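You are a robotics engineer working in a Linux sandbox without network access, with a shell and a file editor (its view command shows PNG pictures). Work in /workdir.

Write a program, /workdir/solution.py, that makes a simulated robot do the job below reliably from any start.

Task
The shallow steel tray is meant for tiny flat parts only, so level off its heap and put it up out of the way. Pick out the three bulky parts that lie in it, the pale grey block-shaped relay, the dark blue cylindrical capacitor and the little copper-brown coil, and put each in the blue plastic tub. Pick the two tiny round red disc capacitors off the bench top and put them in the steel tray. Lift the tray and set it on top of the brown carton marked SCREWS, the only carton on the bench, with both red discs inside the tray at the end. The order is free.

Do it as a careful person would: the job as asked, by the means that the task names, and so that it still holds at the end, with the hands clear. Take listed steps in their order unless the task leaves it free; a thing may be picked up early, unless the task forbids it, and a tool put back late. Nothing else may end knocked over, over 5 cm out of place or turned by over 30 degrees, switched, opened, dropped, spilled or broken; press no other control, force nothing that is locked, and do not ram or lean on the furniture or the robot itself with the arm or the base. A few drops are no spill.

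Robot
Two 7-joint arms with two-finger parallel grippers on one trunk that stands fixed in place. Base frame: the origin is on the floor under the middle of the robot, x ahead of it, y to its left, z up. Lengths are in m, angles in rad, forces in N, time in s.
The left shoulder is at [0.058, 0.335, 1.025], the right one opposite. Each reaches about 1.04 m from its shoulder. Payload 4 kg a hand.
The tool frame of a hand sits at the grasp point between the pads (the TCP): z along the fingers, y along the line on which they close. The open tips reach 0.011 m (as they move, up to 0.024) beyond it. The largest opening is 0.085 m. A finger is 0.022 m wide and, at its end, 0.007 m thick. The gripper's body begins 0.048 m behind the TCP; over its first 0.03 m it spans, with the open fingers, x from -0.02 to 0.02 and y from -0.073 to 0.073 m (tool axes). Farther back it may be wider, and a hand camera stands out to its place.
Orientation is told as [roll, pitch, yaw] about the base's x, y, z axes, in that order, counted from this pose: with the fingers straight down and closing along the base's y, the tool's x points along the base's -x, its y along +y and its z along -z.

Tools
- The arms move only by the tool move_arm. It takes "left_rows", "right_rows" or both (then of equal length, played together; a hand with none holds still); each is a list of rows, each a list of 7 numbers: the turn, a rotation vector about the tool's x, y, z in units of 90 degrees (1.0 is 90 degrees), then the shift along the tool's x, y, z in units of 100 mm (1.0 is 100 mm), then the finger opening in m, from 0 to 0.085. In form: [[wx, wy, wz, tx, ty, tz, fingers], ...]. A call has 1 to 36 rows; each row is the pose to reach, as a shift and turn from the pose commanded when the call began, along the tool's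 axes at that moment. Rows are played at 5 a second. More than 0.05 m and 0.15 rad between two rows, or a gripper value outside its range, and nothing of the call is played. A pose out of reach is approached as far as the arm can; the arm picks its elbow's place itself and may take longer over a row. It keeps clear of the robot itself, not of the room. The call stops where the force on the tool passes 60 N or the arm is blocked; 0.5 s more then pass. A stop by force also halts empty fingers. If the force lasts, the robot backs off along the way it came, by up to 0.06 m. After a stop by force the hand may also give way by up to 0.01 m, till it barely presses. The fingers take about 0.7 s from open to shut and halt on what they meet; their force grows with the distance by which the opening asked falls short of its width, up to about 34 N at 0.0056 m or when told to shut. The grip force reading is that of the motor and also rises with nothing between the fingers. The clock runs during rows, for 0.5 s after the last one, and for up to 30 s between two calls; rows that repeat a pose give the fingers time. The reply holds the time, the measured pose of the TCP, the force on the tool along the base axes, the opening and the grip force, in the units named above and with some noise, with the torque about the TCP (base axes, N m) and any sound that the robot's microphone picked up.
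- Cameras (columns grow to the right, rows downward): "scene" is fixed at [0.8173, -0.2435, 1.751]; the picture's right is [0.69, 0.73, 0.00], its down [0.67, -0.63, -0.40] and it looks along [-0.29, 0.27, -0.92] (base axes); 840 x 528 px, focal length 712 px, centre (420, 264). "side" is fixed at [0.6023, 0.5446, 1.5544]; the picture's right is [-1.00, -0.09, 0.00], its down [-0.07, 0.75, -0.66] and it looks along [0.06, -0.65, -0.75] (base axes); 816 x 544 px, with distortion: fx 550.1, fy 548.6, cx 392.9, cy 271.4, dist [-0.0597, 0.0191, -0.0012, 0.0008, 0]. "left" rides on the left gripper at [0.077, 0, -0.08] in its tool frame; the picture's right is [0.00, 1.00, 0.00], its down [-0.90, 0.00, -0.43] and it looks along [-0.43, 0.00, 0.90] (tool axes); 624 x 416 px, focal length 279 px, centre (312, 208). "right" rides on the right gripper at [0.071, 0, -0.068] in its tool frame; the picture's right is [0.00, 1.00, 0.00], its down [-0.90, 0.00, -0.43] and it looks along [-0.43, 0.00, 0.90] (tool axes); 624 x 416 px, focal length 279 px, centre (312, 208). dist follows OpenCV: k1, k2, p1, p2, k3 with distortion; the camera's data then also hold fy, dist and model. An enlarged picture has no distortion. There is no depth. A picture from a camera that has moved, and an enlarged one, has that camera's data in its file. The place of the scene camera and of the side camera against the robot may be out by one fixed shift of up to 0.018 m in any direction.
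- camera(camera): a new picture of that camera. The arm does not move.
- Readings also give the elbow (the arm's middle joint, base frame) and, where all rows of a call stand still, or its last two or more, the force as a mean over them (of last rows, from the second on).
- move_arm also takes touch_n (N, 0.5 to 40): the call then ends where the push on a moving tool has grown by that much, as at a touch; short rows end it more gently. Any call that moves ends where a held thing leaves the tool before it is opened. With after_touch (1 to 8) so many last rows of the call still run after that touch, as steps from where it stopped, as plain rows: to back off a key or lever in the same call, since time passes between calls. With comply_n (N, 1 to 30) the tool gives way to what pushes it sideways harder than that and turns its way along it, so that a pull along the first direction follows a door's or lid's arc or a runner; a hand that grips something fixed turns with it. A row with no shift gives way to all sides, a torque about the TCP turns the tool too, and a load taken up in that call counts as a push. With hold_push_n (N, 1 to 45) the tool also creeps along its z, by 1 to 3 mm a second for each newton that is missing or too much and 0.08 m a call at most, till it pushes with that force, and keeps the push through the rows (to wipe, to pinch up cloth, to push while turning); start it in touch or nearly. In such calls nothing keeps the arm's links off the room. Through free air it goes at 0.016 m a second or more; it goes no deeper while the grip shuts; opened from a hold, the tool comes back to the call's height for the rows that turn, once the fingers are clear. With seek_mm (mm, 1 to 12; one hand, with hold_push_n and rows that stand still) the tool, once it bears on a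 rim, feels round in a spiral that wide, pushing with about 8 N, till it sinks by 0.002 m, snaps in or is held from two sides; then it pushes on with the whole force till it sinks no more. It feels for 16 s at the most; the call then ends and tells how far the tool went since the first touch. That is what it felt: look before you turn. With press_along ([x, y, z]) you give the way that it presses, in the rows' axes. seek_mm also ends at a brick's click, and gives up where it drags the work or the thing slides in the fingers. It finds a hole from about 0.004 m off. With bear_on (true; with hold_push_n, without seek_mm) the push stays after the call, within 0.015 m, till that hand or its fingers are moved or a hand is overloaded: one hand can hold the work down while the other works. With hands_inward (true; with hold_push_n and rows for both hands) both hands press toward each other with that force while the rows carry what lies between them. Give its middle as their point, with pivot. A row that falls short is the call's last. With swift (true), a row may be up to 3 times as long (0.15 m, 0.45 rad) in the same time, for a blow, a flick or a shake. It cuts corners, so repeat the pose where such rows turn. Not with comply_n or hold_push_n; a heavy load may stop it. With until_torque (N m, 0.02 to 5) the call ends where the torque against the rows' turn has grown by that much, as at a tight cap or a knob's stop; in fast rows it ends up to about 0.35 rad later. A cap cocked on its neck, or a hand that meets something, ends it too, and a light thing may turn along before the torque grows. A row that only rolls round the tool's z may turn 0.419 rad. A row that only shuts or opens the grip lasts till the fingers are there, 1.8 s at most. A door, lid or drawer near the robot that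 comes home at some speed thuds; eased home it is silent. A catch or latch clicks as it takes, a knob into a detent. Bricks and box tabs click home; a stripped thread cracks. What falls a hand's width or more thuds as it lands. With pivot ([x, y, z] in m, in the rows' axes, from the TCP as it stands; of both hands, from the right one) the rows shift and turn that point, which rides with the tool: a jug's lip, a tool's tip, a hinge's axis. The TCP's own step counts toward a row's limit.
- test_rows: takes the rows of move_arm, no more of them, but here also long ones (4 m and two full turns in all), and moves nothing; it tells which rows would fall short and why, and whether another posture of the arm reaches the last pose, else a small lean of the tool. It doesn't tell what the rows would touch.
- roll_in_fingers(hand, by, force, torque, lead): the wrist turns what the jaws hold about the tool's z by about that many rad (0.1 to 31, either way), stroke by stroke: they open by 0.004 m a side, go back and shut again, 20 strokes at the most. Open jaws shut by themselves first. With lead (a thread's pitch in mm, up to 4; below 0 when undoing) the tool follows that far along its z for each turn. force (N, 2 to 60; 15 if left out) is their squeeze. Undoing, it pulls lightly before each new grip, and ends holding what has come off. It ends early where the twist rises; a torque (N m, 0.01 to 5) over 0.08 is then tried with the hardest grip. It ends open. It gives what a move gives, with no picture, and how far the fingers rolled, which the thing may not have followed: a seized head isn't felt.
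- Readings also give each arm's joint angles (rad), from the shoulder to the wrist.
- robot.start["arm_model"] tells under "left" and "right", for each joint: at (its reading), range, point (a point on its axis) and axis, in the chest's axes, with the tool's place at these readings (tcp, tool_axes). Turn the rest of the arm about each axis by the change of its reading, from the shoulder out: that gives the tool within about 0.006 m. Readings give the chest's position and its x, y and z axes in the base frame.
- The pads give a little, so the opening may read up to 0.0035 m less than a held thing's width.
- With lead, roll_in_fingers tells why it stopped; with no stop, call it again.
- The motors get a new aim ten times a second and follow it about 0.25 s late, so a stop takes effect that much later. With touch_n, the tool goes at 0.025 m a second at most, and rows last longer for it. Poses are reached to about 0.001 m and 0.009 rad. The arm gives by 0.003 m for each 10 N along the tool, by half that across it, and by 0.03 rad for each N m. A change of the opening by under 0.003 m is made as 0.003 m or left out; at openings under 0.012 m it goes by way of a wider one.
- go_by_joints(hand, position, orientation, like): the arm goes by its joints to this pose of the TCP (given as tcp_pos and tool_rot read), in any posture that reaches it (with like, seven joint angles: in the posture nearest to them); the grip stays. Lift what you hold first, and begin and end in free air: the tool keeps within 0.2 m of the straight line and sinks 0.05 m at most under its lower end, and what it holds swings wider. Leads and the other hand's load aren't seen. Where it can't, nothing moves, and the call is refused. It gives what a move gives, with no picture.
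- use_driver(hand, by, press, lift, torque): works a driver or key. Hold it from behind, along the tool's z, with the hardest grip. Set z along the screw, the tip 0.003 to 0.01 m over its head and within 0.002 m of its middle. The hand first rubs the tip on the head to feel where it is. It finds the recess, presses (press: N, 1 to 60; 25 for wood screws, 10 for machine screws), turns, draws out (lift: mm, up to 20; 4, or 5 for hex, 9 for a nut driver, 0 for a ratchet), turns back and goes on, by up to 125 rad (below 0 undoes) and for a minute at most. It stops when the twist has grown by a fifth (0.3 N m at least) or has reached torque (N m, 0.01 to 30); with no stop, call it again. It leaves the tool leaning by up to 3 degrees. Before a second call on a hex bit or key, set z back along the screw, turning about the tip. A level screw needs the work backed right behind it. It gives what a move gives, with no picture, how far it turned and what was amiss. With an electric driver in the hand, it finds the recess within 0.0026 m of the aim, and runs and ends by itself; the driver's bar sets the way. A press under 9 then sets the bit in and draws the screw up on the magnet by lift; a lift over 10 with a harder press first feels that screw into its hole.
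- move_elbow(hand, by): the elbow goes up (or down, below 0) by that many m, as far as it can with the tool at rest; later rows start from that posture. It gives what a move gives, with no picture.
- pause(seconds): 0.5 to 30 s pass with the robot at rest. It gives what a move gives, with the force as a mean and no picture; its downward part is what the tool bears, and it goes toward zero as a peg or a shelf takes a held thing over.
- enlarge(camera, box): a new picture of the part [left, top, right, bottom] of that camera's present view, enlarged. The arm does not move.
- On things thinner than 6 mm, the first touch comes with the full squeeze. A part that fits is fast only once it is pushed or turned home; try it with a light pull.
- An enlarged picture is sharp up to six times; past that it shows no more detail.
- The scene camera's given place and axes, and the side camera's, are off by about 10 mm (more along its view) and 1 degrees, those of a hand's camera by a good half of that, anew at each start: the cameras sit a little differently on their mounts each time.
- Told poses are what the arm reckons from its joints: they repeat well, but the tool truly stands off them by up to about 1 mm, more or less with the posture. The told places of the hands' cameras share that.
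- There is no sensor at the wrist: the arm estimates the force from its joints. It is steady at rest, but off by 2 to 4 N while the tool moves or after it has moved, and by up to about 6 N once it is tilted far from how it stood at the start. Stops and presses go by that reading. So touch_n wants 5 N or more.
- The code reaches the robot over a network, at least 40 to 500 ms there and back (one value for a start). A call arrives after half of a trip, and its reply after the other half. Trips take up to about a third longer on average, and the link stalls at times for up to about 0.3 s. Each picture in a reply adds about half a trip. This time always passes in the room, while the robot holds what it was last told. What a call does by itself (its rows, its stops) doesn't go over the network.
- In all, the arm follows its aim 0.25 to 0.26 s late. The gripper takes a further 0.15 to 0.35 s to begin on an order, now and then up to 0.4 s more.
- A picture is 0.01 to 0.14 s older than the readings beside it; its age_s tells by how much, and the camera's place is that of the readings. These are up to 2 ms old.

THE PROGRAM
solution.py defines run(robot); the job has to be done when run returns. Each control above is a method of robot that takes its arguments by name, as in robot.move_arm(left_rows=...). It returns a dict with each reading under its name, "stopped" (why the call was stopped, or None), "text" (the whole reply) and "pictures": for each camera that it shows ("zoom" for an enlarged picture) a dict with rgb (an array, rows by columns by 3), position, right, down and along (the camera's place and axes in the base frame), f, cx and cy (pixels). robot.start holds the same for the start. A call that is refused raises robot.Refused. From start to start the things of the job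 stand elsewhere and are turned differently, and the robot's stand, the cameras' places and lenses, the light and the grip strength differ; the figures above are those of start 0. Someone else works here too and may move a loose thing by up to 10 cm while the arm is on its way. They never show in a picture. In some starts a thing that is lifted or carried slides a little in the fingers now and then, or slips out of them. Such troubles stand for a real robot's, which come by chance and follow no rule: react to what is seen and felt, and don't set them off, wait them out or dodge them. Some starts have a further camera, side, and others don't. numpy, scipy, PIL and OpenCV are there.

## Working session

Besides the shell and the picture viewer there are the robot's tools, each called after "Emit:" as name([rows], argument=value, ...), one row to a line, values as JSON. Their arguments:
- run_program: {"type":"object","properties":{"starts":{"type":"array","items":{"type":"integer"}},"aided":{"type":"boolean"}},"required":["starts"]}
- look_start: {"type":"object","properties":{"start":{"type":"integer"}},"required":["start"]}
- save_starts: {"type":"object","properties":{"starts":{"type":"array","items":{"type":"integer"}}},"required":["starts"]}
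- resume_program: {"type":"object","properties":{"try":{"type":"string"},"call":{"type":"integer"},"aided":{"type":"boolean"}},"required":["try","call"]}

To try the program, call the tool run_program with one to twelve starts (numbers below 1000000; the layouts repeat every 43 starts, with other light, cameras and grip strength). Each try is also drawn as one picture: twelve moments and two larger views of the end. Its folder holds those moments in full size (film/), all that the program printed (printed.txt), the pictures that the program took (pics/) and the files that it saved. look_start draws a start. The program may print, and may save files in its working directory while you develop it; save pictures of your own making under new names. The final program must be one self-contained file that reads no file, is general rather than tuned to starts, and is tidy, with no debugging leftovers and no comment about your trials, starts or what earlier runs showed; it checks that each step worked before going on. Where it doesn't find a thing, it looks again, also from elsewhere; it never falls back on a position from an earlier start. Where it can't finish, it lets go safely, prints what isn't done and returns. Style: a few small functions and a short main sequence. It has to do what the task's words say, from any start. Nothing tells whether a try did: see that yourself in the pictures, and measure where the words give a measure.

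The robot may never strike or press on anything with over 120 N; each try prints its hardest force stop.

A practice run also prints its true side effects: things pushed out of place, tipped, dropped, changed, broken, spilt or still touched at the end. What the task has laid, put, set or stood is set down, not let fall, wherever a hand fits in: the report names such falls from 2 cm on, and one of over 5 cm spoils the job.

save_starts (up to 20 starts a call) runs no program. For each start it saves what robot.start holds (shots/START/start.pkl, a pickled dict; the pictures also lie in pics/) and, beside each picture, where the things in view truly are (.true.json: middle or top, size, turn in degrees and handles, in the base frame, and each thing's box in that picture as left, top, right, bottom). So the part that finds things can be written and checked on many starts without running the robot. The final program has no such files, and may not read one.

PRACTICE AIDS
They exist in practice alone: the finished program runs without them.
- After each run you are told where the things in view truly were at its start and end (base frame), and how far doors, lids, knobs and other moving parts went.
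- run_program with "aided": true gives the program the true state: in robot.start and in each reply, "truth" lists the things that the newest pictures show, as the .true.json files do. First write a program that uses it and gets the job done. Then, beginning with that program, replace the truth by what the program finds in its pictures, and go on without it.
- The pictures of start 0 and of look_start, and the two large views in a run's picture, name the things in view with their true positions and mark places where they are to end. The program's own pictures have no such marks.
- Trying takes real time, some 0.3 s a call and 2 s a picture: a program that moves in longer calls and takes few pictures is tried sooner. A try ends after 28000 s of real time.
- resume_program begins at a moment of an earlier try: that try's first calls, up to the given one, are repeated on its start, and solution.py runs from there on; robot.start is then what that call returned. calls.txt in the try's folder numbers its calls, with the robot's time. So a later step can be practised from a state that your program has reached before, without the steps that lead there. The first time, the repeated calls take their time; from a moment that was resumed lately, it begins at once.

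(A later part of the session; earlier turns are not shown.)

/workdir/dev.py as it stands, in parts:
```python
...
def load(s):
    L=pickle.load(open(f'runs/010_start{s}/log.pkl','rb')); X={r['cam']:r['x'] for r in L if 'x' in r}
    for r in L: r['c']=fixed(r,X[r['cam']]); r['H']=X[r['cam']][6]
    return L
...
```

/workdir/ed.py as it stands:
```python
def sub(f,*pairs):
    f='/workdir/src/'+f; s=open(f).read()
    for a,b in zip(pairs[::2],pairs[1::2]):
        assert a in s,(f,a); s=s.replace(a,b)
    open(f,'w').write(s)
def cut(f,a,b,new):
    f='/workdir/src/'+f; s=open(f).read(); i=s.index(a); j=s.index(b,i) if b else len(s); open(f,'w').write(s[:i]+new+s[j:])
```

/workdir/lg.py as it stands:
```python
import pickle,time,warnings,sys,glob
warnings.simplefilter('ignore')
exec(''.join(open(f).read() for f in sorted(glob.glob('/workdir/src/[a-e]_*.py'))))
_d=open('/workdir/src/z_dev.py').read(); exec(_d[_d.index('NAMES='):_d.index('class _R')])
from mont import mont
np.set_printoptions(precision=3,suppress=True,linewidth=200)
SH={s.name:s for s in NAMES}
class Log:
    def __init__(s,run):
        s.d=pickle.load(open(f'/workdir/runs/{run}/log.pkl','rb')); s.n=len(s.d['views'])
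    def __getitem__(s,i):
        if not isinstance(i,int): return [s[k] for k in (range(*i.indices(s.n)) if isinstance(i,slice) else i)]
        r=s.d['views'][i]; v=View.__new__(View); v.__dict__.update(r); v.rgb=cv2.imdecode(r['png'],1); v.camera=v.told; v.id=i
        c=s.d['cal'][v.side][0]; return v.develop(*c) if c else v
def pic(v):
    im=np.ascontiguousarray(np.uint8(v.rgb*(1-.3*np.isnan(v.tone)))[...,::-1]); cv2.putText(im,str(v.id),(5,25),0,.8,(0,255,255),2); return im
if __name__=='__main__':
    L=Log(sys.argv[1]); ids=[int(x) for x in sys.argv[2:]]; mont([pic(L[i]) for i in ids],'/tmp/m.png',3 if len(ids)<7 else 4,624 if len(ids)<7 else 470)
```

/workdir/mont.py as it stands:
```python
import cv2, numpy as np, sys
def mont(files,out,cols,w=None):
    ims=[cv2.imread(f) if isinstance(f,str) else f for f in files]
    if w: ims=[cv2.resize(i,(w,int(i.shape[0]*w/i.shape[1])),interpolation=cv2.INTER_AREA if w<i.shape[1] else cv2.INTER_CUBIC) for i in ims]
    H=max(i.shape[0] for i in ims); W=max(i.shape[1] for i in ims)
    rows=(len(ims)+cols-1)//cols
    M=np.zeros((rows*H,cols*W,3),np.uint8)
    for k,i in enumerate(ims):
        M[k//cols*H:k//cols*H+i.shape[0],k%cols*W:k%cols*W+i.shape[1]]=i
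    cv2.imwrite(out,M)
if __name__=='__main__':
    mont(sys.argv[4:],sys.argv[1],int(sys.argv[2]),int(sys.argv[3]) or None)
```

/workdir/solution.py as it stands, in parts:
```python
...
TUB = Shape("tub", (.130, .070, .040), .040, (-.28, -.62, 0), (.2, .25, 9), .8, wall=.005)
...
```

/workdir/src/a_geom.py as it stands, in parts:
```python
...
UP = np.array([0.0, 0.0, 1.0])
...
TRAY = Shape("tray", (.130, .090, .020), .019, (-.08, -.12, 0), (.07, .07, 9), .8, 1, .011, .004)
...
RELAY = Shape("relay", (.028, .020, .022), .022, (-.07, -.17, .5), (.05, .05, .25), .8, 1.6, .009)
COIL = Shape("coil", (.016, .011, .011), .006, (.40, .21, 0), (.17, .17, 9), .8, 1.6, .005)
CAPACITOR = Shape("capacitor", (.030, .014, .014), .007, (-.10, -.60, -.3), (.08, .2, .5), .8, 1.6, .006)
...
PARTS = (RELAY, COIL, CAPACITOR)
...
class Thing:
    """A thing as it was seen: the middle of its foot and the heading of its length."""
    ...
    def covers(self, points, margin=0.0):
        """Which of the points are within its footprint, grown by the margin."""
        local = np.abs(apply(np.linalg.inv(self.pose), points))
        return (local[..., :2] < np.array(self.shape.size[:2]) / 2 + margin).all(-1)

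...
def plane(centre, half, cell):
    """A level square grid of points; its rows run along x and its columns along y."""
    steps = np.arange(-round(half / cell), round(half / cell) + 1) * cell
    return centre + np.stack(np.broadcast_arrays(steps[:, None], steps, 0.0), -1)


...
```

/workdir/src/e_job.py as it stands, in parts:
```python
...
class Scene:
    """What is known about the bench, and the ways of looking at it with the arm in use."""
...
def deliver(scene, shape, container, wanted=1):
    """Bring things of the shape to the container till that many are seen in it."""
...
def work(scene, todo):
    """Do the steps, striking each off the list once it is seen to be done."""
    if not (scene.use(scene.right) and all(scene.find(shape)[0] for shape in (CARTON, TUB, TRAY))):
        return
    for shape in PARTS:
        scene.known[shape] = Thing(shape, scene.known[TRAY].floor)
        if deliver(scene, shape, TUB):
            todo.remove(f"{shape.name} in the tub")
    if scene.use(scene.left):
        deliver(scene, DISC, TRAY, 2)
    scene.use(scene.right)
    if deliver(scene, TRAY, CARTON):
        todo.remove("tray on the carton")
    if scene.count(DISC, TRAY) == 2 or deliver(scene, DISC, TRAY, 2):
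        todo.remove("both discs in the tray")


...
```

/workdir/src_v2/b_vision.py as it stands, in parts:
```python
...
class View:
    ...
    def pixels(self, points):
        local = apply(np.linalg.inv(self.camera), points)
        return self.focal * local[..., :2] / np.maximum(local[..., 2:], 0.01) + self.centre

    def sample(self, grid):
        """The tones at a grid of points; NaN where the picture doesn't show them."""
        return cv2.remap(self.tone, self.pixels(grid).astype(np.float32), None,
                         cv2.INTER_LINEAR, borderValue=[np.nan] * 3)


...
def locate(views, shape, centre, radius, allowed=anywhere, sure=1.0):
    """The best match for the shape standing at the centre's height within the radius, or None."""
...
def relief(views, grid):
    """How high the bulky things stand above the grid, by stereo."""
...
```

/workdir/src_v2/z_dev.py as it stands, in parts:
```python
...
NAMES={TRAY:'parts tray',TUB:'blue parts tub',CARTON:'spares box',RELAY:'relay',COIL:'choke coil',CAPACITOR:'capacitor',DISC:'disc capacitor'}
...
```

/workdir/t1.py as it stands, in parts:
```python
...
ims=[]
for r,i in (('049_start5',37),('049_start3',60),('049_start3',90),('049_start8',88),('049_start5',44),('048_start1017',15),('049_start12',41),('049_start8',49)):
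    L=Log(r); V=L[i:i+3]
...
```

Emit:
run_program(starts=[3,5,8,12], aided=true)

```text
start 3: the program ran to its end; ended at 231 s after 126 calls; force stops 0; side effects: none; picture: runs/051_start3/film.png
truly, at the start (base frame, m): relay middle [0.72, -0.01, 0.775], turned 180.0 degrees; blue parts tub middle [0.708, -0.122, 0.78], turned -176.0 degrees; capacitor middle [0.642, -0.006, 0.771], turned -90.0 degrees; choke coil middle [0.684, -0.012, 0.77], turned 180.0 degrees; disc capacitor middle [0.67, 0.409, 0.763], turned -139.0 degrees; parts tray middle [0.68, -0.01, 0.77], turned 175.0 degrees; disc capacitor middle [0.714, 0.32, 0.762], turned -70.0 degrees; spares box middle [0.701, -0.262, 0.805], turned -87.0 degrees; far socket switch middle [0.523, 0.345, 0.798], turned to -10.0 degrees (shut -10.0, open 10.0); black plug adapter middle [0.514, 0.401, 0.812], turned -120.0 degrees; middle socket switch middle [0.546, 0.383, 0.798], turned to -10.0 degrees (shut -10.0, open 10.0); heat sink middle [0.574, 0.284, 0.775], turned -130.0 degrees; orange iron plug middle [0.54, 0.434, 0.808], turned -120.0 degrees; extension board middle [0.529, 0.392, 0.778], turned -120.0 degrees; near socket switch middle [0.567, 0.419, 0.798], turned to -10.0 degrees (shut -10.0, open 10.0); soldering iron middle [0.571, 0.349, 0.773], turned -123.0 degrees
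truly, at the end (base frame, m): relay middle [0.637, 0.001, 0.783], turned -49.0 degrees; blue parts tub middle [0.708, -0.122, 0.78], turned -176.0 degrees; capacitor middle [0.65, -0.006, 0.771], turned -98.0 degrees; choke coil middle [0.678, -0.001, 0.77], turned -179.0 degrees; disc capacitor middle [0.67, 0.409, 0.763], turned -139.0 degrees; parts tray middle [0.68, -0.01, 0.77], turned 175.0 degrees; disc capacitor middle [0.714, 0.32, 0.762], turned -70.0 degrees; spares box middle [0.701, -0.262, 0.805], turned -87.0 degrees; black plug adapter middle [0.514, 0.401, 0.812], turned -120.0 degrees; orange iron plug middle [0.54, 0.434, 0.808], turned -120.0 degrees; near socket switch middle [0.567, 0.419, 0.798], turned to -10.0 degrees (shut -10.0, open 10.0); middle socket switch middle [0.546, 0.383, 0.798], turned to -10.0 degrees (shut -10.0, open 10.0); far socket switch middle [0.523, 0.345, 0.798], turned to -10.0 degrees (shut -10.0, open 10.0); extension board middle [0.529, 0.392, 0.778], turned -120.0 degrees; soldering iron middle [0.571, 0.349, 0.773], turned -123.0 degrees; silver capacitor middle [0.629, 0.388, 0.767], turned -150.0 degrees
truly, parts that move: far socket switch turns from -10 (shut) to 10 (open) degrees: -10 at the start, -10 to -10 on the way, -10 at the end; middle socket switch turns from -10 (shut) to 10 (open) degrees: -10 at the start, -10 to -10 on the way, -10 at the end; near socket switch turns from -10 (shut) to 10 (open) degrees: -10 at the start, -10 to -10 on the way, -10 at the end; sprung battery contact slides from 0 (shut) to 4 (open) mm: -0 at the start, -0 to -0 on the way, -0 at the end; black test button slides from 0 (shut) to 1 (open) mm: -0 at the start, -0 to -0 on the way, -0 at the end; tester switch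 turns from -10 (shut) to 10 (open) degrees: -10 at the start, -10 to -10 on the way, -10 at the end

start 5: the program ran to its end; ended at 258 s after 154 calls; force stops 0; side effects: none; picture: runs/051_start5/film.png
truly, at the start (base frame, m): relay middle [0.72, -0.01, 0.775], turned -180.0 degrees; blue parts tub middle [0.575, -0.207, 0.78], turned 18.0 degrees; capacitor middle [0.642, -0.006, 0.771], turned -90.0 degrees; choke coil middle [0.684, -0.012, 0.77], turned -180.0 degrees; parts tray middle [0.68, -0.01, 0.77], turned 175.0 degrees; disc capacitor middle [0.801, 0.384, 0.762], turned -93.0 degrees; spares box middle [0.821, -0.225, 0.805], turned 129.0 degrees; far socket switch middle [0.523, 0.345, 0.798], turned to -10.0 degrees (shut -10.0, open 10.0); black plug adapter middle [0.514, 0.401, 0.812], turned -120.0 degrees; middle socket switch middle [0.545, 0.383, 0.798], turned to -10.0 degrees (shut -10.0, open 10.0); heat sink middle [0.574, 0.284, 0.775], turned -130.0 degrees; iron rest middle [0.565, 0.12, 0.782], turned -92.0 degrees; orange iron plug middle [0.54, 0.434, 0.808], turned -120.0 degrees; extension board middle [0.528, 0.393, 0.778], turned -120.0 degrees; near socket switch middle [0.566, 0.419, 0.798], turned to -10.0 degrees (shut -10.0, open 10.0); soldering iron middle [0.571, 0.35, 0.773], turned -123.0 degrees
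truly, at the end (base frame, m): relay middle [0.641, -0.018, 0.782], turned 35.0 degrees; blue parts tub middle [0.575, -0.207, 0.78], turned 18.0 degrees; capacitor middle [0.645, -0.001, 0.771], turned -55.0 degrees; choke coil middle [0.669, 0.001, 0.77], turned -158.0 degrees; parts tray middle [0.681, -0.01, 0.77], turned 175.0 degrees; disc capacitor middle [0.801, 0.384, 0.762], turned -93.0 degrees; spares box middle [0.821, -0.225, 0.805], turned 129.0 degrees; black plug adapter middle [0.514, 0.401, 0.812], turned -120.0 degrees; orange iron plug middle [0.54, 0.434, 0.808], turned -120.0 degrees; near socket switch middle [0.566, 0.419, 0.798], turned to -10.0 degrees (shut -10.0, open 10.0); middle socket switch middle [0.545, 0.383, 0.798], turned to -10.0 degrees (shut -10.0, open 10.0); far socket switch middle [0.523, 0.345, 0.798], turned to -10.0 degrees (shut -10.0, open 10.0); extension board middle [0.528, 0.393, 0.778], turned -120.0 degrees; soldering iron middle [0.571, 0.35, 0.773], turned -123.0 degrees; silver capacitor middle [0.629, 0.389, 0.767], turned -150.0 degrees; insulated spade terminal middle [0.629, 0.411, 0.763], turned -110.0 degrees
truly, parts that move: far socket switch turns from -10 (shut) to 10 (open) degrees: -10 at the start, -10 to -10 on the way, -10 at the end; middle socket switch turns from -10 (shut) to 10 (open) degrees: -10 at the start, -10 to -10 on the way, -10 at the end; near socket switch turns from -10 (shut) to 10 (open) degrees: -10 at the start, -10 to -10 on the way, -10 at the end; sprung battery contact slides from 0 (shut) to 4 (open) mm: -0 at the start, -0 to -0 on the way, -0 at the end; black test button slides from 0 (shut) to 1 (open) mm: -0 at the start, -0 to -0 on the way, -0 at the end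; tester switch turns from -10 (shut) to 10 (open) degrees: -10 at the start, -10 to -10 on the way, -10 at the end; mains switch turns from -10 (shut) to 10 (open) degrees: 10 at the start, 10 to 10 on the way, 10 at the end

start 8: the program ran to its end; ended at 578 s after 299 calls; force stops 0; side effects: none; picture: runs/051_start8/film.png
truly, at the start (base frame, m): relay middle [0.72, -0.06, 0.775], turned 180.0 degrees; blue parts tub middle [0.761, -0.257, 0.78], turned 62.0 degrees; capacitor middle [0.642, -0.056, 0.771], turned -90.0 degrees; choke coil middle [0.684, -0.062, 0.77], turned 180.0 degrees; disc capacitor middle [0.672, 0.041, 0.762], turned -149.0 degrees; parts tray middle [0.68, -0.06, 0.77], turned 175.0 degrees; disc capacitor middle [0.781, 0.333, 0.762], turned 100.0 degrees; spares box middle [0.58, -0.338, 0.805], turned -9.0 degrees; iron rest middle [0.565, 0.07, 0.782], turned -92.0 degrees; far socket switch middle [0.523, 0.295, 0.798], turned to -10.0 degrees (shut -10.0, open 10.0); heat sink middle [0.574, 0.234, 0.775], turned -130.0 degrees; black plug adapter middle [0.514, 0.351, 0.812], turned -120.0 degrees; middle socket switch middle [0.545, 0.333, 0.798], turned to -10.0 degrees (shut -10.0, open 10.0); AV line tester middle [0.68, 0.1, 0.777], turned -176.0 degrees; tester switch middle [0.715, 0.112, 0.795], turned to -10.0 degrees (shut -10.0, open 10.0); orange iron plug middle [0.54, 0.384, 0.808], turned -120.0 degrees
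truly, at the end (base frame, m): relay middle [0.779, -0.238, 0.775], turned 172.0 degrees; blue parts tub middle [0.761, -0.257, 0.78], turned 62.0 degrees; capacitor middle [0.645, -0.055, 0.771], turned -90.0 degrees; choke coil middle [0.724, -0.056, 0.776], turned -133.0 degrees; disc capacitor middle [0.672, 0.041, 0.762], turned -149.0 degrees; parts tray middle [0.684, -0.058, 0.77], turned 175.0 degrees; disc capacitor middle [0.781, 0.333, 0.762], turned 100.0 degrees; spares box middle [0.58, -0.338, 0.805], turned -9.0 degrees; orange iron plug middle [0.54, 0.384, 0.808], turned -120.0 degrees; black plug adapter middle [0.514, 0.351, 0.812], turned -120.0 degrees; near socket switch middle [0.567, 0.369, 0.798], turned to -10.0 degrees (shut -10.0, open 10.0); middle socket switch middle [0.545, 0.333, 0.798], turned to -10.0 degrees (shut -10.0, open 10.0); extension board middle [0.529, 0.342, 0.778], turned -120.0 degrees; far socket switch middle [0.523, 0.295, 0.798], turned to -10.0 degrees (shut -10.0, open 10.0); soldering iron middle [0.571, 0.299, 0.773], turned -123.0 degrees; insulated spade terminal middle [0.629, 0.361, 0.763], turned -110.0 degrees
truly, parts that move: far socket switch turns from -10 (shut) to 10 (open) degrees: -10 at the start, -10 to -10 on the way, -10 at the end; middle socket switch turns from -10 (shut) to 10 (open) degrees: -10 at the start, -10 to -10 on the way, -10 at the end; tester switch turns from -10 (shut) to 10 (open) degrees: -10 at the start, -10 to -10 on the way, -10 at the end; near socket switch turns from -10 (shut) to 10 (open) degrees: -10 at the start, -10 to -10 on the way, -10 at the end; sprung battery contact slides from 0 (shut) to 4 (open) mm: -0 at the start, -0 to -0 on the way, -0 at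 the end; black test button slides from 0 (shut) to 1 (open) mm: -0 at the start, -0 to -0 on the way, -0 at the end; mains switch turns from -10 (shut) to 10 (open) degrees: 10 at the start, 10 to 10 on the way, 10 at the end

start 12: the program ran to its end; ended at 705 s after 417 calls; force stops 0; side effects: none; picture: runs/051_start12/film.png
truly, at the start (base frame, m): relay middle [0.72, -0.01, 0.775], turned 180.0 degrees; blue parts tub middle [0.797, -0.188, 0.78], turned 133.0 degrees; capacitor middle [0.642, -0.006, 0.771], turned -90.0 degrees; choke coil middle [0.684, -0.012, 0.77], turned 180.0 degrees; disc capacitor middle [0.671, 0.087, 0.762], turned -21.0 degrees; parts tray middle [0.68, -0.01, 0.77], turned 175.0 degrees; disc capacitor middle [0.802, 0.368, 0.762], turned -145.0 degrees; spares box middle [0.601, -0.189, 0.805], turned -173.0 degrees; far socket switch middle [0.523, 0.345, 0.798], turned to -10.0 degrees (shut -10.0, open 10.0); iron rest middle [0.565, 0.12, 0.782], turned -92.0 degrees; heat sink middle [0.574, 0.284, 0.775], turned -130.0 degrees; black plug adapter middle [0.514, 0.401, 0.812], turned -120.0 degrees; middle socket switch middle [0.546, 0.383, 0.798], turned to -10.0 degrees (shut -10.0, open 10.0); AV line tester middle [0.68, 0.15, 0.777], turned -176.0 degrees; tester switch middle [0.715, 0.162, 0.795], turned to -10.0 degrees (shut -10.0, open 10.0); extension board middle [0.529, 0.392, 0.778], turned -120.0 degrees
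truly, at the end (base frame, m): relay middle [0.792, -0.161, 0.775], turned -137.0 degrees; blue parts tub middle [0.798, -0.188, 0.78], turned 133.0 degrees; capacitor middle [0.663, 0.025, 0.771], turned -95.0 degrees; choke coil middle [0.647, 0.018, 0.77], turned -91.0 degrees; disc capacitor middle [0.671, 0.087, 0.762], turned -21.0 degrees; parts tray middle [0.703, 0.015, 0.77], turned 173.0 degrees; disc capacitor middle [0.802, 0.368, 0.762], turned -145.0 degrees; spares box middle [0.601, -0.189, 0.805], turned -173.0 degrees; black plug adapter middle [0.514, 0.401, 0.812], turned -120.0 degrees; orange iron plug middle [0.54, 0.434, 0.808], turned -120.0 degrees; near socket switch middle [0.567, 0.419, 0.798], turned to -10.0 degrees (shut -10.0, open 10.0); middle socket switch middle [0.546, 0.383, 0.798], turned to -10.0 degrees (shut -10.0, open 10.0); far socket switch middle [0.523, 0.345, 0.798], turned to -10.0 degrees (shut -10.0, open 10.0); extension board middle [0.529, 0.392, 0.778], turned -120.0 degrees; soldering iron middle [0.571, 0.349, 0.773], turned -123.0 degrees; silver capacitor middle [0.629, 0.388, 0.767], turned -150.0 degrees
truly, parts that move: far socket switch turns from -10 (shut) to 10 (open) degrees: -10 at the start, -10 to -10 on the way, -10 at the end; middle socket switch turns from -10 (shut) to 10 (open) degrees: -10 at the start, -10 to -10 on the way, -10 at the end; tester switch turns from -10 (shut) to 10 (open) degrees: -10 at the start, -10 to -10 on the way, -10 at the end; near socket switch turns from -10 (shut) to 10 (open) degrees: -10 at the start, -10 to -10 on the way, -10 at the end; sprung battery contact slides from 0 (shut) to 4 (open) mm: -0 at the start, -0 to -0 on the way, -0 at the end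; black test button slides from 0 (shut) to 1 (open) mm: -0 at the start, -0 to -0 on the way, -0 at the end; mains switch turns from -10 (shut) to 10 (open) degrees: 10 at the start, 10 to 10 on the way, 10 at the end
```

```bash
cd /workdir && for d in runs/051_*; do echo == $d; cat $d/lab.txt; grep -A8 Traceback $d/dev.txt; done
```

```text
== runs/051_start12
0 coil  | v24 (-6 2 z8 y5 t18) side c0.0 OK 12.0
1 coil  | v28 (5 -24 z8 y-129 t90) DRAG c1.5 T3 | v31 (10 0 z8 y-129 t90) side c0.2 OK 12.0
2 coil  | v35 (-50 24 z8 y86 t162) DRAG c1.8 T-5 | v38 (1 -3 z8 y87 t162) side c0.0 OK 12.0
3 coil  | v42 (-1 -9 z8 y133 t90) side c0.0 OK 12.0
4 coil  | v46 (30 -30 z8 y-159 t90) DRAG c1.8 T-4 | v49 (27 -22 z8 y-159 t162) DRAG c1.5 T3 | v52 (12 -16 z8 y-158 t126) side c0.6 OK 11.7
5 coil  | v56 (20 12 z8 y-67 t54) DRAG c1.5 T3 | v59 (14 13 z8 y-72 t18) side c0.8 OK 11.7
6 coil  | v63 (18 -7 z8 y35 t162) DRAG c1.5 T3 | v66 (7 -0 z8 y42 t126) side c0.0 OK 12.0
7 coil  | v70 (9 21 z8 y-26 t90) side c1.1 OK 11.7
8 coil  | v74 (55 4 z8 y97 t162) DRAG c6.6 T-3 | v77 (56 -14 z8 y95 t162) DRAG c7.6 T2 | v80 (55 4 z8 y96 t162) DRAG c7.6 T2 | v83 (55 4 z8 y96 t162) DRAG c7.5 T8 | v86 (55 3 z8 y96 t162) DRAG c7.6 T2 | v89 (55 4 z8 y96 t162) DRAG c7.7 T8 | v92 (55 4 z8 y96 t162) side c6.8 mT11
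GAVE UP
== runs/051_start3
0 relay  | v15 (-39 -3 z15 y5 t0) end c0.2 OK 28.1
1 relay  | v19 (-38 14 z15 y163 t0) HIGH c1.0 OK 20.0
2 relay  | notfound | notfound
GAVE UP
== runs/051_start5
0 relay  | v15 (-40 -3 z15 y5 t0) end c0.2 OK 28.0
1 relay  | v19 (-42 11 z15 y78 t0) side c0.2 OK 20.0
2 relay  | v26 (45 21 z22 y110 t47) HIGH c1.0 mOK 20.0
3 relay  | v30 (-4 25 z15 y130 t0) HIGH c1.0 OK 20.0
4 relay  | notfound | notfound
GAVE UP
== runs/051_start8
0 coil  | v24 (-4 2 z10 y5 t18) side c0.0 OK 12.0
1 coil  | v28 (10 2 z10 y-109 t162) DRAG c1.5 T4 | v31 (6 7 z10 y-108 t90) side c0.3 OK 12.0
2 coil  | v35 (24 -28 z10 y-115 t126) DRAG c1.6 T4 | v38 (18 -9 z10 y-115 t90) side c1.4 OK 12.0
3 coil  | v42 (-35 4 z10 y98 t126) side c0.2 OK 11.5
4 coil  | v46 (-38 7 z10 y-62 t90) side c0.4 OK 12.0
5 coil  | v50 (-51 12 z10 y-108 t126) DRAG c2.0 T-2 | v53 (-44 15 z10 y-108 t54) DRAG c1.5 T4 | v56 (-39 9 z10 y-108 t18) side c0.9 OK 11.5
6 coil  | notfound | notfound
GAVE UP
```

```bash
cd /workdir && python3 - <<'EOF'
from lg import *
ims=[]
for r,ids in (('051_start3',[23,25]),('051_start5',[34,36]),('051_start8',[60,62]),('051_start12',[74,76])):
    L=Log(r); ims+=[pic(L[i]) for i in ids]
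    print(r,[ (x[1],np.round(x[5],3),round(float(x[7]),2)) for x in L.d['locate'] if x[0][0]==ids[0]][:3],[ (t['centre'],t['tilt'],t['size']) for t in L[ids[0]].truth if t['name'] in('relay' if r in('051_start3','051_start5') else 'choke coil',)])
mont([i[40:330,130:500] for i in ims],'/tmp/m.png',4,440)
EOF
```

```text
051_start3 [('relay', array([0.643, 0.005, 0.764]), 0.62)] [([0.637, 0.001, 0.783], 145, [0.02, 0.028, 0.022])]
051_start5 [('relay', array([0.628, 0.016, 0.764]), 0.49)] [([0.641, -0.018, 0.782], 72, [0.02, 0.028, 0.022])]
051_start8 [('coil', array([ 0.792, -0.034,  0.764]), 0.56)] [([0.724, -0.056, 0.776], 90, [0.024, 0.011, 0.012])]
051_start12 [('coil', array([ 0.636, -0.007,  0.766]), 1.08), ('tray', array([ 0.69 , -0.004,  0.762]), 1.12), ('relay', array([ 0.633, -0.028,  0.766]), 0.5)] [([0.635, -0.003, 0.77], 162, [0.024, 0.011, 0.012])]
```

View /tmp/m.png

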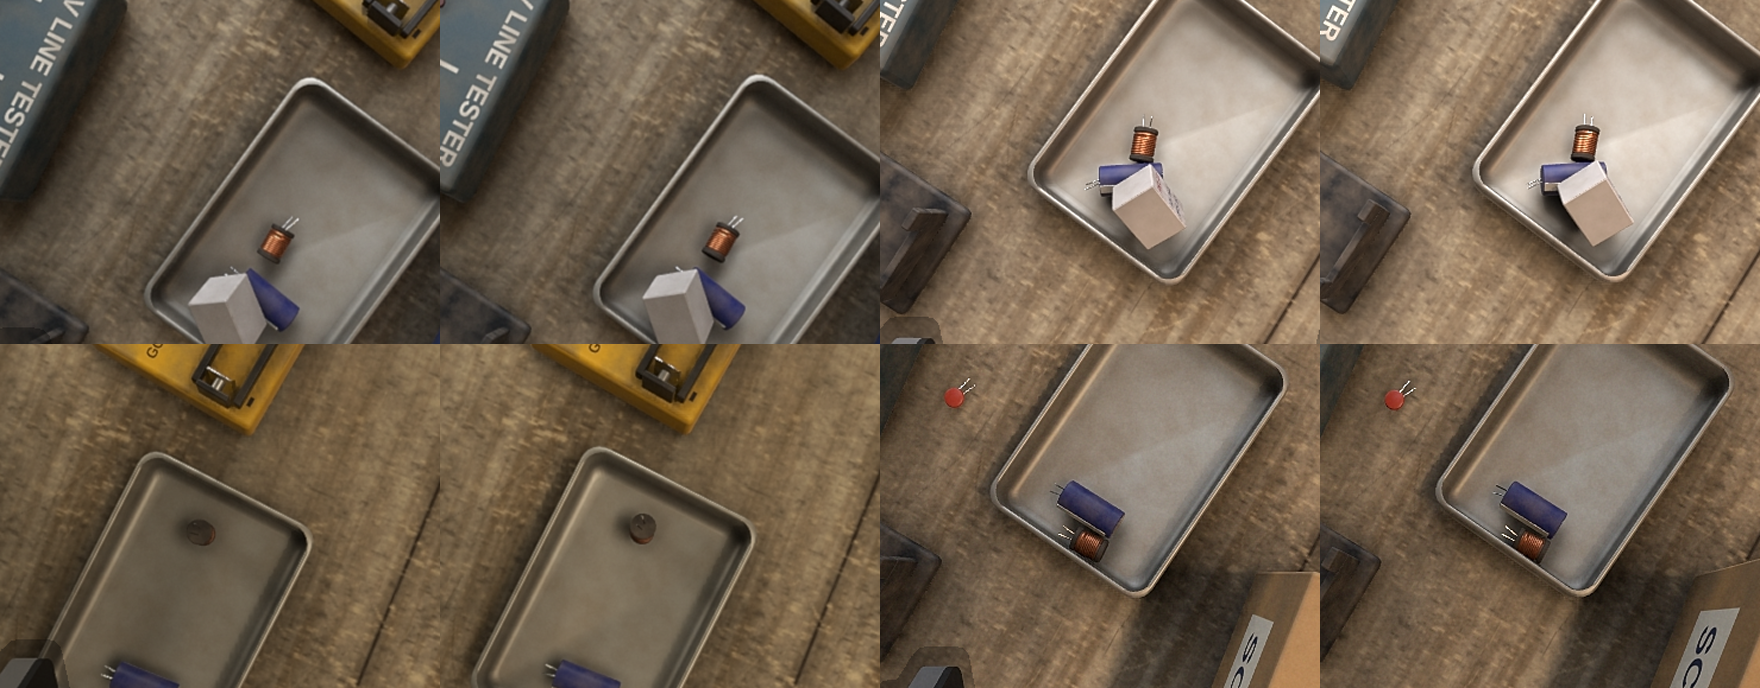

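```bash
cd /workdir && cat > t2.py <<'EOF'
from lg import *
ims=[]
for r,i in (('051_start3',23),('051_start5',34),('051_start8',60),('050_start5',73),('050_start5',97),('050_start8',49),('050_start12',80),('050_start3',105),('051_start12',24)):
    L=Log(r); V=L[i:i+3]
    t=[t for v in V for t in v.truth if t['name']=='parts tray'][0]
    T=Thing(TRAY,np.r_[t['centre'][:2],.76],np.radians(t['yaw']))
    g=plane(T.floor,.075,.001); R=relief(V,g)
    im=cv2.applyColorMap(np.uint8(R/.05*255),cv2.COLORMAP_JET); im[T.covers(g,-.008)&~T.covers(g,-.009)]=255
    rgb=cv2.remap(V[0].rgb,V[0].pixels(g+.007*UP).astype(np.float32),None,1)[...,::-1]
    ims+=[np.hstack([rgb,im])]
mont(ims,'/tmp/m.png',3,560)
EOF
python3 t2.py
```

```text
(no output)
```

View /tmp/m.png

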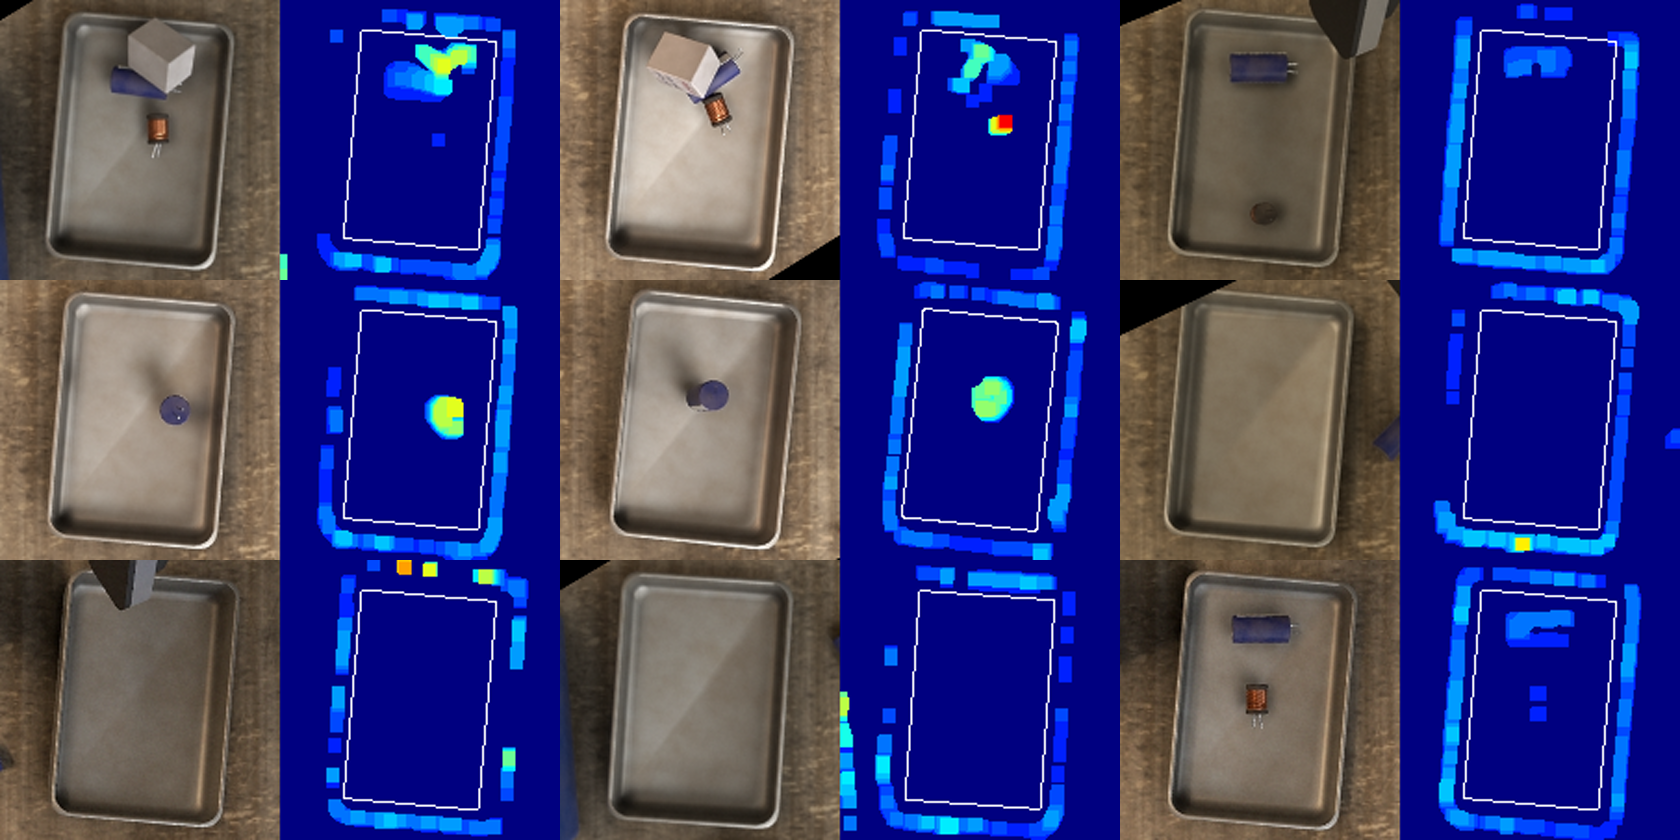

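```bash
cd /workdir && cat > t3.py <<'EOF'
from lg import *
L=Log('051_start8'); V=L[60:63]
t=[t for v in V for t in v.truth if t['name']=='choke coil'][0]
g=plane(np.r_[t['centre'][:2],.780],.003,.001)
print('coil end',[np.nanmedian(v.sample(g),(0,1)) for v in V],'floor',np.nanmedian(V[0].sample(g-(.03,0,.016)),(0,1)))
TUM={RELAY:replace(RELAY,size=(.026,.024,.03),outline=.026,spread=(.05,.05,.5)),
     COIL:replace(COIL,size=(.01,.01,.016),outline=.015,tone=(0,-.15,-.4),spread=(.12,.12,.3)),
     CAPACITOR:replace(CAPACITOR,size=(.013,.013,.03),outline=.027)}
import re
for r in ('051_start3','051_start5','051_start8','051_start12','050_start5','050_start12','049_start5'):
    L=Log(r)
    ids=[int(x) for l in open(f'runs/{r}/lab.txt') for x in re.findall(r'v(\d+) \(\S+ \S+ z(?:1[4-9]|2\d)',l)]+{'051_start3':[23,12],'051_start5':[34,12],'051_start8':[60,12,24],'051_start12':[74],'049_start5':[48]}.get(r,[])
    for i in ids:
        V=L[i:i+3]; T=[t for v in V for t in v.truth]; t=[t for t in T if t['name']=='parts tray'][0]
        tr=Thing(TRAY,np.r_[t['centre'][:2],.76],np.radians(t['yaw'])); s=''
        for p in PARTS:
            tt=[t for t in T if t['name']==NAMES[p] and tr.covers(np.array(t['centre']),.005)]
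            s+=' | %s %s:'%(p.name[:3],'z%.0f'%((tt[0]['centre'][2]-.76)*1e3) if tt else '---')
            for sh in (p,TUM[p]):
                f=locate(V,sh,tr.floor,.08,tr.covers,-9)
                s+=' %.2f(%3.0f)'%(f.score,np.hypot(*(f.foot-tt[0]['centre'])[:2])*1e3 if tt else -1)
        print(r[4:],i,s)
EOF
python3 t3.py
```

```text
coil end [array([-0.025, -0.092, -0.724], dtype=float32), array([-0.022, -0.091, -0.637], dtype=float32), array([-0.021, -0.089, -0.546], dtype=float32)] floor [-0.088 -0.115 -0.123]
start3 15  | rel z15: 1.38(  0) 0.82(  4) | coi z10: 1.19(  4) 0.63( 15) | cap z11: 1.30(  4) 0.85(  5)
start3 19  | rel z15: 1.26(  0) 1.05(  1) | coi z10: 1.16(  4) 0.65( 45) | cap z11: 1.25(  3) 0.82(  5)
start3 23  | rel z23: 0.62(  8) 0.63(  5) | coi z10: 1.18(  4) 0.74( 15) | cap z11: 0.95(  6) 0.83(  8)
start3 12  | rel z15: 1.29(  1) 0.80(  3) | coi z10: 1.13(  4) 0.59( 48) | cap z11: 1.23(  4) 0.81(  6)
start5 15  | rel z15: 1.14(  1) 0.99(  1) | coi z10: 1.19(  5) 0.65( 53) | cap z11: 1.25(  4) 0.82(  5)
start5 19  | rel z15: 1.19(  0) 1.02(  3) | coi z10: 1.13(  4) 0.71( 77) | cap z11: 1.20(  3) 0.75( 13)
start5 26  | rel z22: 0.87(  5) 0.66(  8) | coi z10: 1.18(  6) 0.74( 28) | cap z11: 1.10(  3) 0.80( 14)
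start5 30  | rel z15: 0.99(  0) 0.74(  2) | coi z10: 1.20(  5) 0.71( 49) | cap z11: 1.16(  3) 0.80( 13)
start5 34  | rel z22: 0.49( 37) 0.56( 35) | coi z10: 1.25(  4) 0.73( 35) | cap z11: 0.87(  4) 0.76(  7)
start5 12  | rel z15: 1.08(  1) 0.62(  3) | coi z10: 1.10(  5) 0.62( 57) | cap z11: 1.25(  4) 0.83(  5)
start8 60  | rel ---: 0.35( -1) 0.38( -1) | coi z16: 0.50( 46) 0.64( 36) | cap z11: 1.24(  4) 0.77( 14)
start8 12  | rel z15: 1.30(  0) 1.01(  1) | coi z10: 1.10(  4) 0.66( 65) | cap z11: 1.22(  4) 0.78( 13)
start8 24  | rel ---: 0.34( -1) 0.37( -1) | coi z10: 1.18(  4) 0.69( 66) | cap z11: 1.28(  4) 0.82( 13)
start12 74  | rel ---: 0.51( -1) 0.58( -1) | coi z10: 1.05(  4) 0.74(  8) | cap z11: 1.22(  4) 0.84(  3)
start5 37  | rel ---: 0.40( -1) 0.41( -1) | coi ---: 0.47( -1) 0.60( -1) | cap z23: 0.73(  3) 0.97(  1)
start5 41  | rel ---: 0.41( -1) 0.35( -1) | coi ---: 0.54( -1) 0.52( -1) | cap z23: 0.70(  4) 1.11(  1)
start5 56  | rel ---: 0.36( -1) 0.43( -1) | coi ---: 0.56( -1) 0.70( -1) | cap z16: 1.07(  1) 0.82(  7)
start5 59  | rel ---: 0.33( -1) 0.43( -1) | coi ---: 0.57( -1) 0.68( -1) | cap z16: 1.10(  2) 0.83(  7)
start5 62  | rel ---: 0.33( -1) 0.43( -1) | coi ---: 0.56( -1) 0.69( -1) | cap z16: 1.13(  2) 0.85(  7)
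start5 65  | rel ---: 0.34( -1) 0.43( -1) | coi ---: 0.54( -1) 0.66( -1) | cap z16: 1.10(  2) 0.84(  7)
start5 73  | rel ---: 0.30( -1) 0.40( -1) | coi ---: 0.52( -1) 0.56( -1) | cap z23: 0.66(  7) 1.01(  0)
start5 85  | rel ---: 0.36( -1) 0.41( -1) | coi ---: 0.51( -1) 0.66( -1) | cap z17: 0.91(  3) 0.74(  3)
start5 89  | rel ---: 0.38( -1) 0.37( -1) | coi ---: 0.53( -1) 0.76( -1) | cap z16: 0.96(  2) 0.75(  5)
start5 97  | rel ---: 0.32( -1) 0.44( -1) | coi ---: 0.54( -1) 0.61( -1) | cap z23: 0.67(  3) 1.08(  1)
start5 104  | rel ---: 0.42( -1) 0.50( -1) | coi ---: 0.56( -1) 0.62( -1) | cap z23: 0.72(  1) 1.09(  0)
start12 56  | rel ---: 0.33( -1) 0.39( -1) | coi ---: 0.49( -1) 0.53( -1) | cap z23: 0.69(  5) 1.00(  1)
start12 88  | rel ---: 0.41( -1) 0.34( -1) | coi ---: 0.56( -1) 0.77( -1) | cap z16: 0.78(  1) 0.74(  7)
start12 92  | rel ---: 0.46( -1) 0.33( -1) | coi ---: 0.57( -1) 0.73( -1) | cap z16: 0.81(  3) 0.74(  7)
start5 44  | rel ---: 0.49( -1) 0.49( -1) | coi ---: 0.55( -1) 0.61( -1) | cap z23: 0.82(  5) 1.02(  1)
start5 48  | rel ---: 0.36( -1) 0.43( -1) | coi ---: 0.48( -1) 0.58( -1) | cap z23: 0.71(  7) 0.99(  1)
```

```bash
cd /workdir && python3 - <<'EOF'
from ed import sub
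sub('e_job.py','''    for shape in PARTS:
        scene.known[shape] = Thing(shape, scene.known[TRAY].floor)
        if deliver(scene, shape, TUB):
            todo.remove(f"{shape.name} in the tub")
''','''    for shape in PARTS * 2:     # a part that is stuck may come free once the others are out
        scene.known[shape] = Thing(shape, scene.known[TRAY].floor)
        if (step := f"{shape.name} in the tub") in todo and deliver(scene, shape, TUB):
            todo.remove(step)
''')
EOF
cat > x48.py <<'EOF'
_run0=_run
def _run(robot):
    now=robot.start
    import glob
    c=[pickle.load(open('/workdir/shots/%d/start.pkl'%k,'rb')) for k in (START,)]
    robot.start=c[0]
    _i=Scene.__init__
    def i2(s,r):
        _i(s,r)
        for a in (s.left,s.right): a.reading=now
        s.arm=s.right
    Scene.__init__=i2
    _u=Scene.use
    def u2(s,a):
        if a is s.left: raise robot.Refused('lab end')
        return _u(s,a)
    Scene.use=u2
    try: _run0(robot)
    finally: print(' '*2500)
EOF
ls shots/3 shots/5 shots/12 shots/8; python3 - <<'EOF'
import pickle
for r,i in (('051_start3',23),('051_start5',34),('051_start12',74),('051_start8',60)):
    print(r,pickle.load(open(f'/workdir/runs/{r}/log.pkl','rb'))['views'][i]['call'])
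EOF
(cat src/[a-e]_*.py src/z_dev.py x48.py; echo START=3) > solution.py
```

```text
shots/12:
pics
start.pkl

shots/3:
pics
start.pkl

shots/5:
pics
start.pkl

shots/8:
pics
start.pkl
051_start3 73
051_start5 119
051_start12 314
051_start8 246
```

Emit:
resume_program(try="051_start3", call=73, aided=true)

```text
start 3: the program ran to its end; ended at 610 s after 257 calls; force stops 0; side effects: none; picture: runs/052_start3/film.png
truly, at the start (base frame, m): relay middle [0.72, -0.01, 0.775], turned 180.0 degrees; blue parts tub middle [0.708, -0.122, 0.78], turned -176.0 degrees; capacitor middle [0.642, -0.006, 0.771], turned -90.0 degrees; choke coil middle [0.684, -0.012, 0.77], turned 180.0 degrees; disc capacitor middle [0.67, 0.409, 0.763], turned -139.0 degrees; parts tray middle [0.68, -0.01, 0.77], turned 175.0 degrees; disc capacitor middle [0.714, 0.32, 0.762], turned -70.0 degrees; spares box middle [0.701, -0.262, 0.805], turned -87.0 degrees; far socket switch middle [0.523, 0.345, 0.798], turned to -10.0 degrees (shut -10.0, open 10.0); black plug adapter middle [0.514, 0.401, 0.812], turned -120.0 degrees; middle socket switch middle [0.546, 0.383, 0.798], turned to -10.0 degrees (shut -10.0, open 10.0); heat sink middle [0.574, 0.284, 0.775], turned -130.0 degrees; orange iron plug middle [0.54, 0.434, 0.808], turned -120.0 degrees; extension board middle [0.529, 0.392, 0.778], turned -120.0 degrees; near socket switch middle [0.567, 0.419, 0.798], turned to -10.0 degrees (shut -10.0, open 10.0); soldering iron middle [0.571, 0.349, 0.773], turned -123.0 degrees
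truly, at the end (base frame, m): relay middle [0.713, -0.129, 0.775], turned 77.0 degrees; blue parts tub middle [0.709, -0.122, 0.78], turned -176.0 degrees; capacitor middle [0.674, -0.114, 0.771], turned -72.0 degrees; choke coil middle [0.75, -0.121, 0.77], turned 165.0 degrees; disc capacitor middle [0.67, 0.409, 0.763], turned -139.0 degrees; parts tray middle [0.677, -0.008, 0.77], turned 175.0 degrees; disc capacitor middle [0.714, 0.32, 0.762], turned -70.0 degrees; spares box middle [0.701, -0.262, 0.805], turned -87.0 degrees; black plug adapter middle [0.514, 0.401, 0.812], turned -120.0 degrees; orange iron plug middle [0.54, 0.434, 0.808], turned -120.0 degrees; near socket switch middle [0.567, 0.419, 0.798], turned to -10.0 degrees (shut -10.0, open 10.0); middle socket switch middle [0.546, 0.383, 0.798], turned to -10.0 degrees (shut -10.0, open 10.0); far socket switch middle [0.523, 0.345, 0.798], turned to -10.0 degrees (shut -10.0, open 10.0); extension board middle [0.529, 0.392, 0.778], turned -120.0 degrees; soldering iron middle [0.571, 0.349, 0.773], turned -123.0 degrees; silver capacitor middle [0.629, 0.388, 0.767], turned -150.0 degrees
truly, parts that move: far socket switch turns from -10 (shut) to 10 (open) degrees: -10 at the start, -10 to -10 on the way, -10 at the end; middle socket switch turns from -10 (shut) to 10 (open) degrees: -10 at the start, -10 to -10 on the way, -10 at the end; near socket switch turns from -10 (shut) to 10 (open) degrees: -10 at the start, -10 to -10 on the way, -10 at the end; sprung battery contact slides from 0 (shut) to 4 (open) mm: -0 at the start, -0 to -0 on the way, -0 at the end; black test button slides from 0 (shut) to 1 (open) mm: -0 at the start, -0 to -0 on the way, -0 at the end; tester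 switch turns from -10 (shut) to 10 (open) degrees: -10 at the start, -10 to -10 on the way, -10 at the end; mains switch turns from -10 (shut) to 10 (open) degrees: 10 at the start, 10 to 10 on the way, 10 at the end
```

```bash
cd /workdir && (cat src/[a-e]_*.py src/z_dev.py x48.py; echo START=5) > solution.py
```

```text
(no output)
```

Emit:
resume_program(try="051_start5", call=119, aided=true)

```text
start 5: the program ran to its end; ended at 703 s after 305 calls; force stops 0; side effects: parts tray was dragged, not carried; picture: runs/053_start5/film.png
truly, at the start (base frame, m): relay middle [0.72, -0.01, 0.775], turned -180.0 degrees; blue parts tub middle [0.575, -0.207, 0.78], turned 18.0 degrees; capacitor middle [0.642, -0.006, 0.771], turned -90.0 degrees; choke coil middle [0.684, -0.012, 0.77], turned -180.0 degrees; parts tray middle [0.68, -0.01, 0.77], turned 175.0 degrees; disc capacitor middle [0.801, 0.384, 0.762], turned -93.0 degrees; spares box middle [0.821, -0.225, 0.805], turned 129.0 degrees; far socket switch middle [0.523, 0.345, 0.798], turned to -10.0 degrees (shut -10.0, open 10.0); black plug adapter middle [0.514, 0.401, 0.812], turned -120.0 degrees; middle socket switch middle [0.545, 0.383, 0.798], turned to -10.0 degrees (shut -10.0, open 10.0); heat sink middle [0.574, 0.284, 0.775], turned -130.0 degrees; iron rest middle [0.565, 0.12, 0.782], turned -92.0 degrees; orange iron plug middle [0.54, 0.434, 0.808], turned -120.0 degrees; extension board middle [0.528, 0.393, 0.778], turned -120.0 degrees; near socket switch middle [0.566, 0.419, 0.798], turned to -10.0 degrees (shut -10.0, open 10.0); soldering iron middle [0.571, 0.35, 0.773], turned -123.0 degrees
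truly, at the end (base frame, m): relay middle [0.633, -0.071, 0.774], turned 56.0 degrees; blue parts tub middle [0.577, -0.206, 0.78], turned 18.0 degrees; capacitor middle [0.611, -0.197, 0.771], turned 19.0 degrees; choke coil middle [0.547, -0.213, 0.77], turned -119.0 degrees; parts tray middle [0.671, -0.044, 0.77], turned 178.0 degrees; disc capacitor middle [0.801, 0.384, 0.762], turned -93.0 degrees; spares box middle [0.821, -0.225, 0.805], turned 129.0 degrees; black plug adapter middle [0.514, 0.401, 0.812], turned -120.0 degrees; orange iron plug middle [0.54, 0.434, 0.808], turned -120.0 degrees; near socket switch middle [0.566, 0.419, 0.798], turned to -10.0 degrees (shut -10.0, open 10.0); middle socket switch middle [0.545, 0.383, 0.798], turned to -10.0 degrees (shut -10.0, open 10.0); far socket switch middle [0.523, 0.345, 0.798], turned to -10.0 degrees (shut -10.0, open 10.0); extension board middle [0.528, 0.393, 0.778], turned -120.0 degrees; soldering iron middle [0.571, 0.35, 0.773], turned -123.0 degrees; silver capacitor middle [0.629, 0.389, 0.767], turned -150.0 degrees; insulated spade terminal middle [0.629, 0.411, 0.763], turned -110.0 degrees
truly, parts that move: far socket switch turns from -10 (shut) to 10 (open) degrees: -10 at the start, -10 to -10 on the way, -10 at the end; middle socket switch turns from -10 (shut) to 10 (open) degrees: -10 at the start, -10 to -10 on the way, -10 at the end; near socket switch turns from -10 (shut) to 10 (open) degrees: -10 at the start, -10 to -10 on the way, -10 at the end; sprung battery contact slides from 0 (shut) to 4 (open) mm: -0 at the start, -0 to -0 on the way, -0 at the end; black test button slides from 0 (shut) to 1 (open) mm: -0 at the start, -0 to -0 on the way, -0 at the end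; tester switch turns from -10 (shut) to 10 (open) degrees: -10 at the start, -10 to -10 on the way, -10 at the end; mains switch turns from -10 (shut) to 10 (open) degrees: 10 at the start, 10 to 10 on the way, 10 at the end
```

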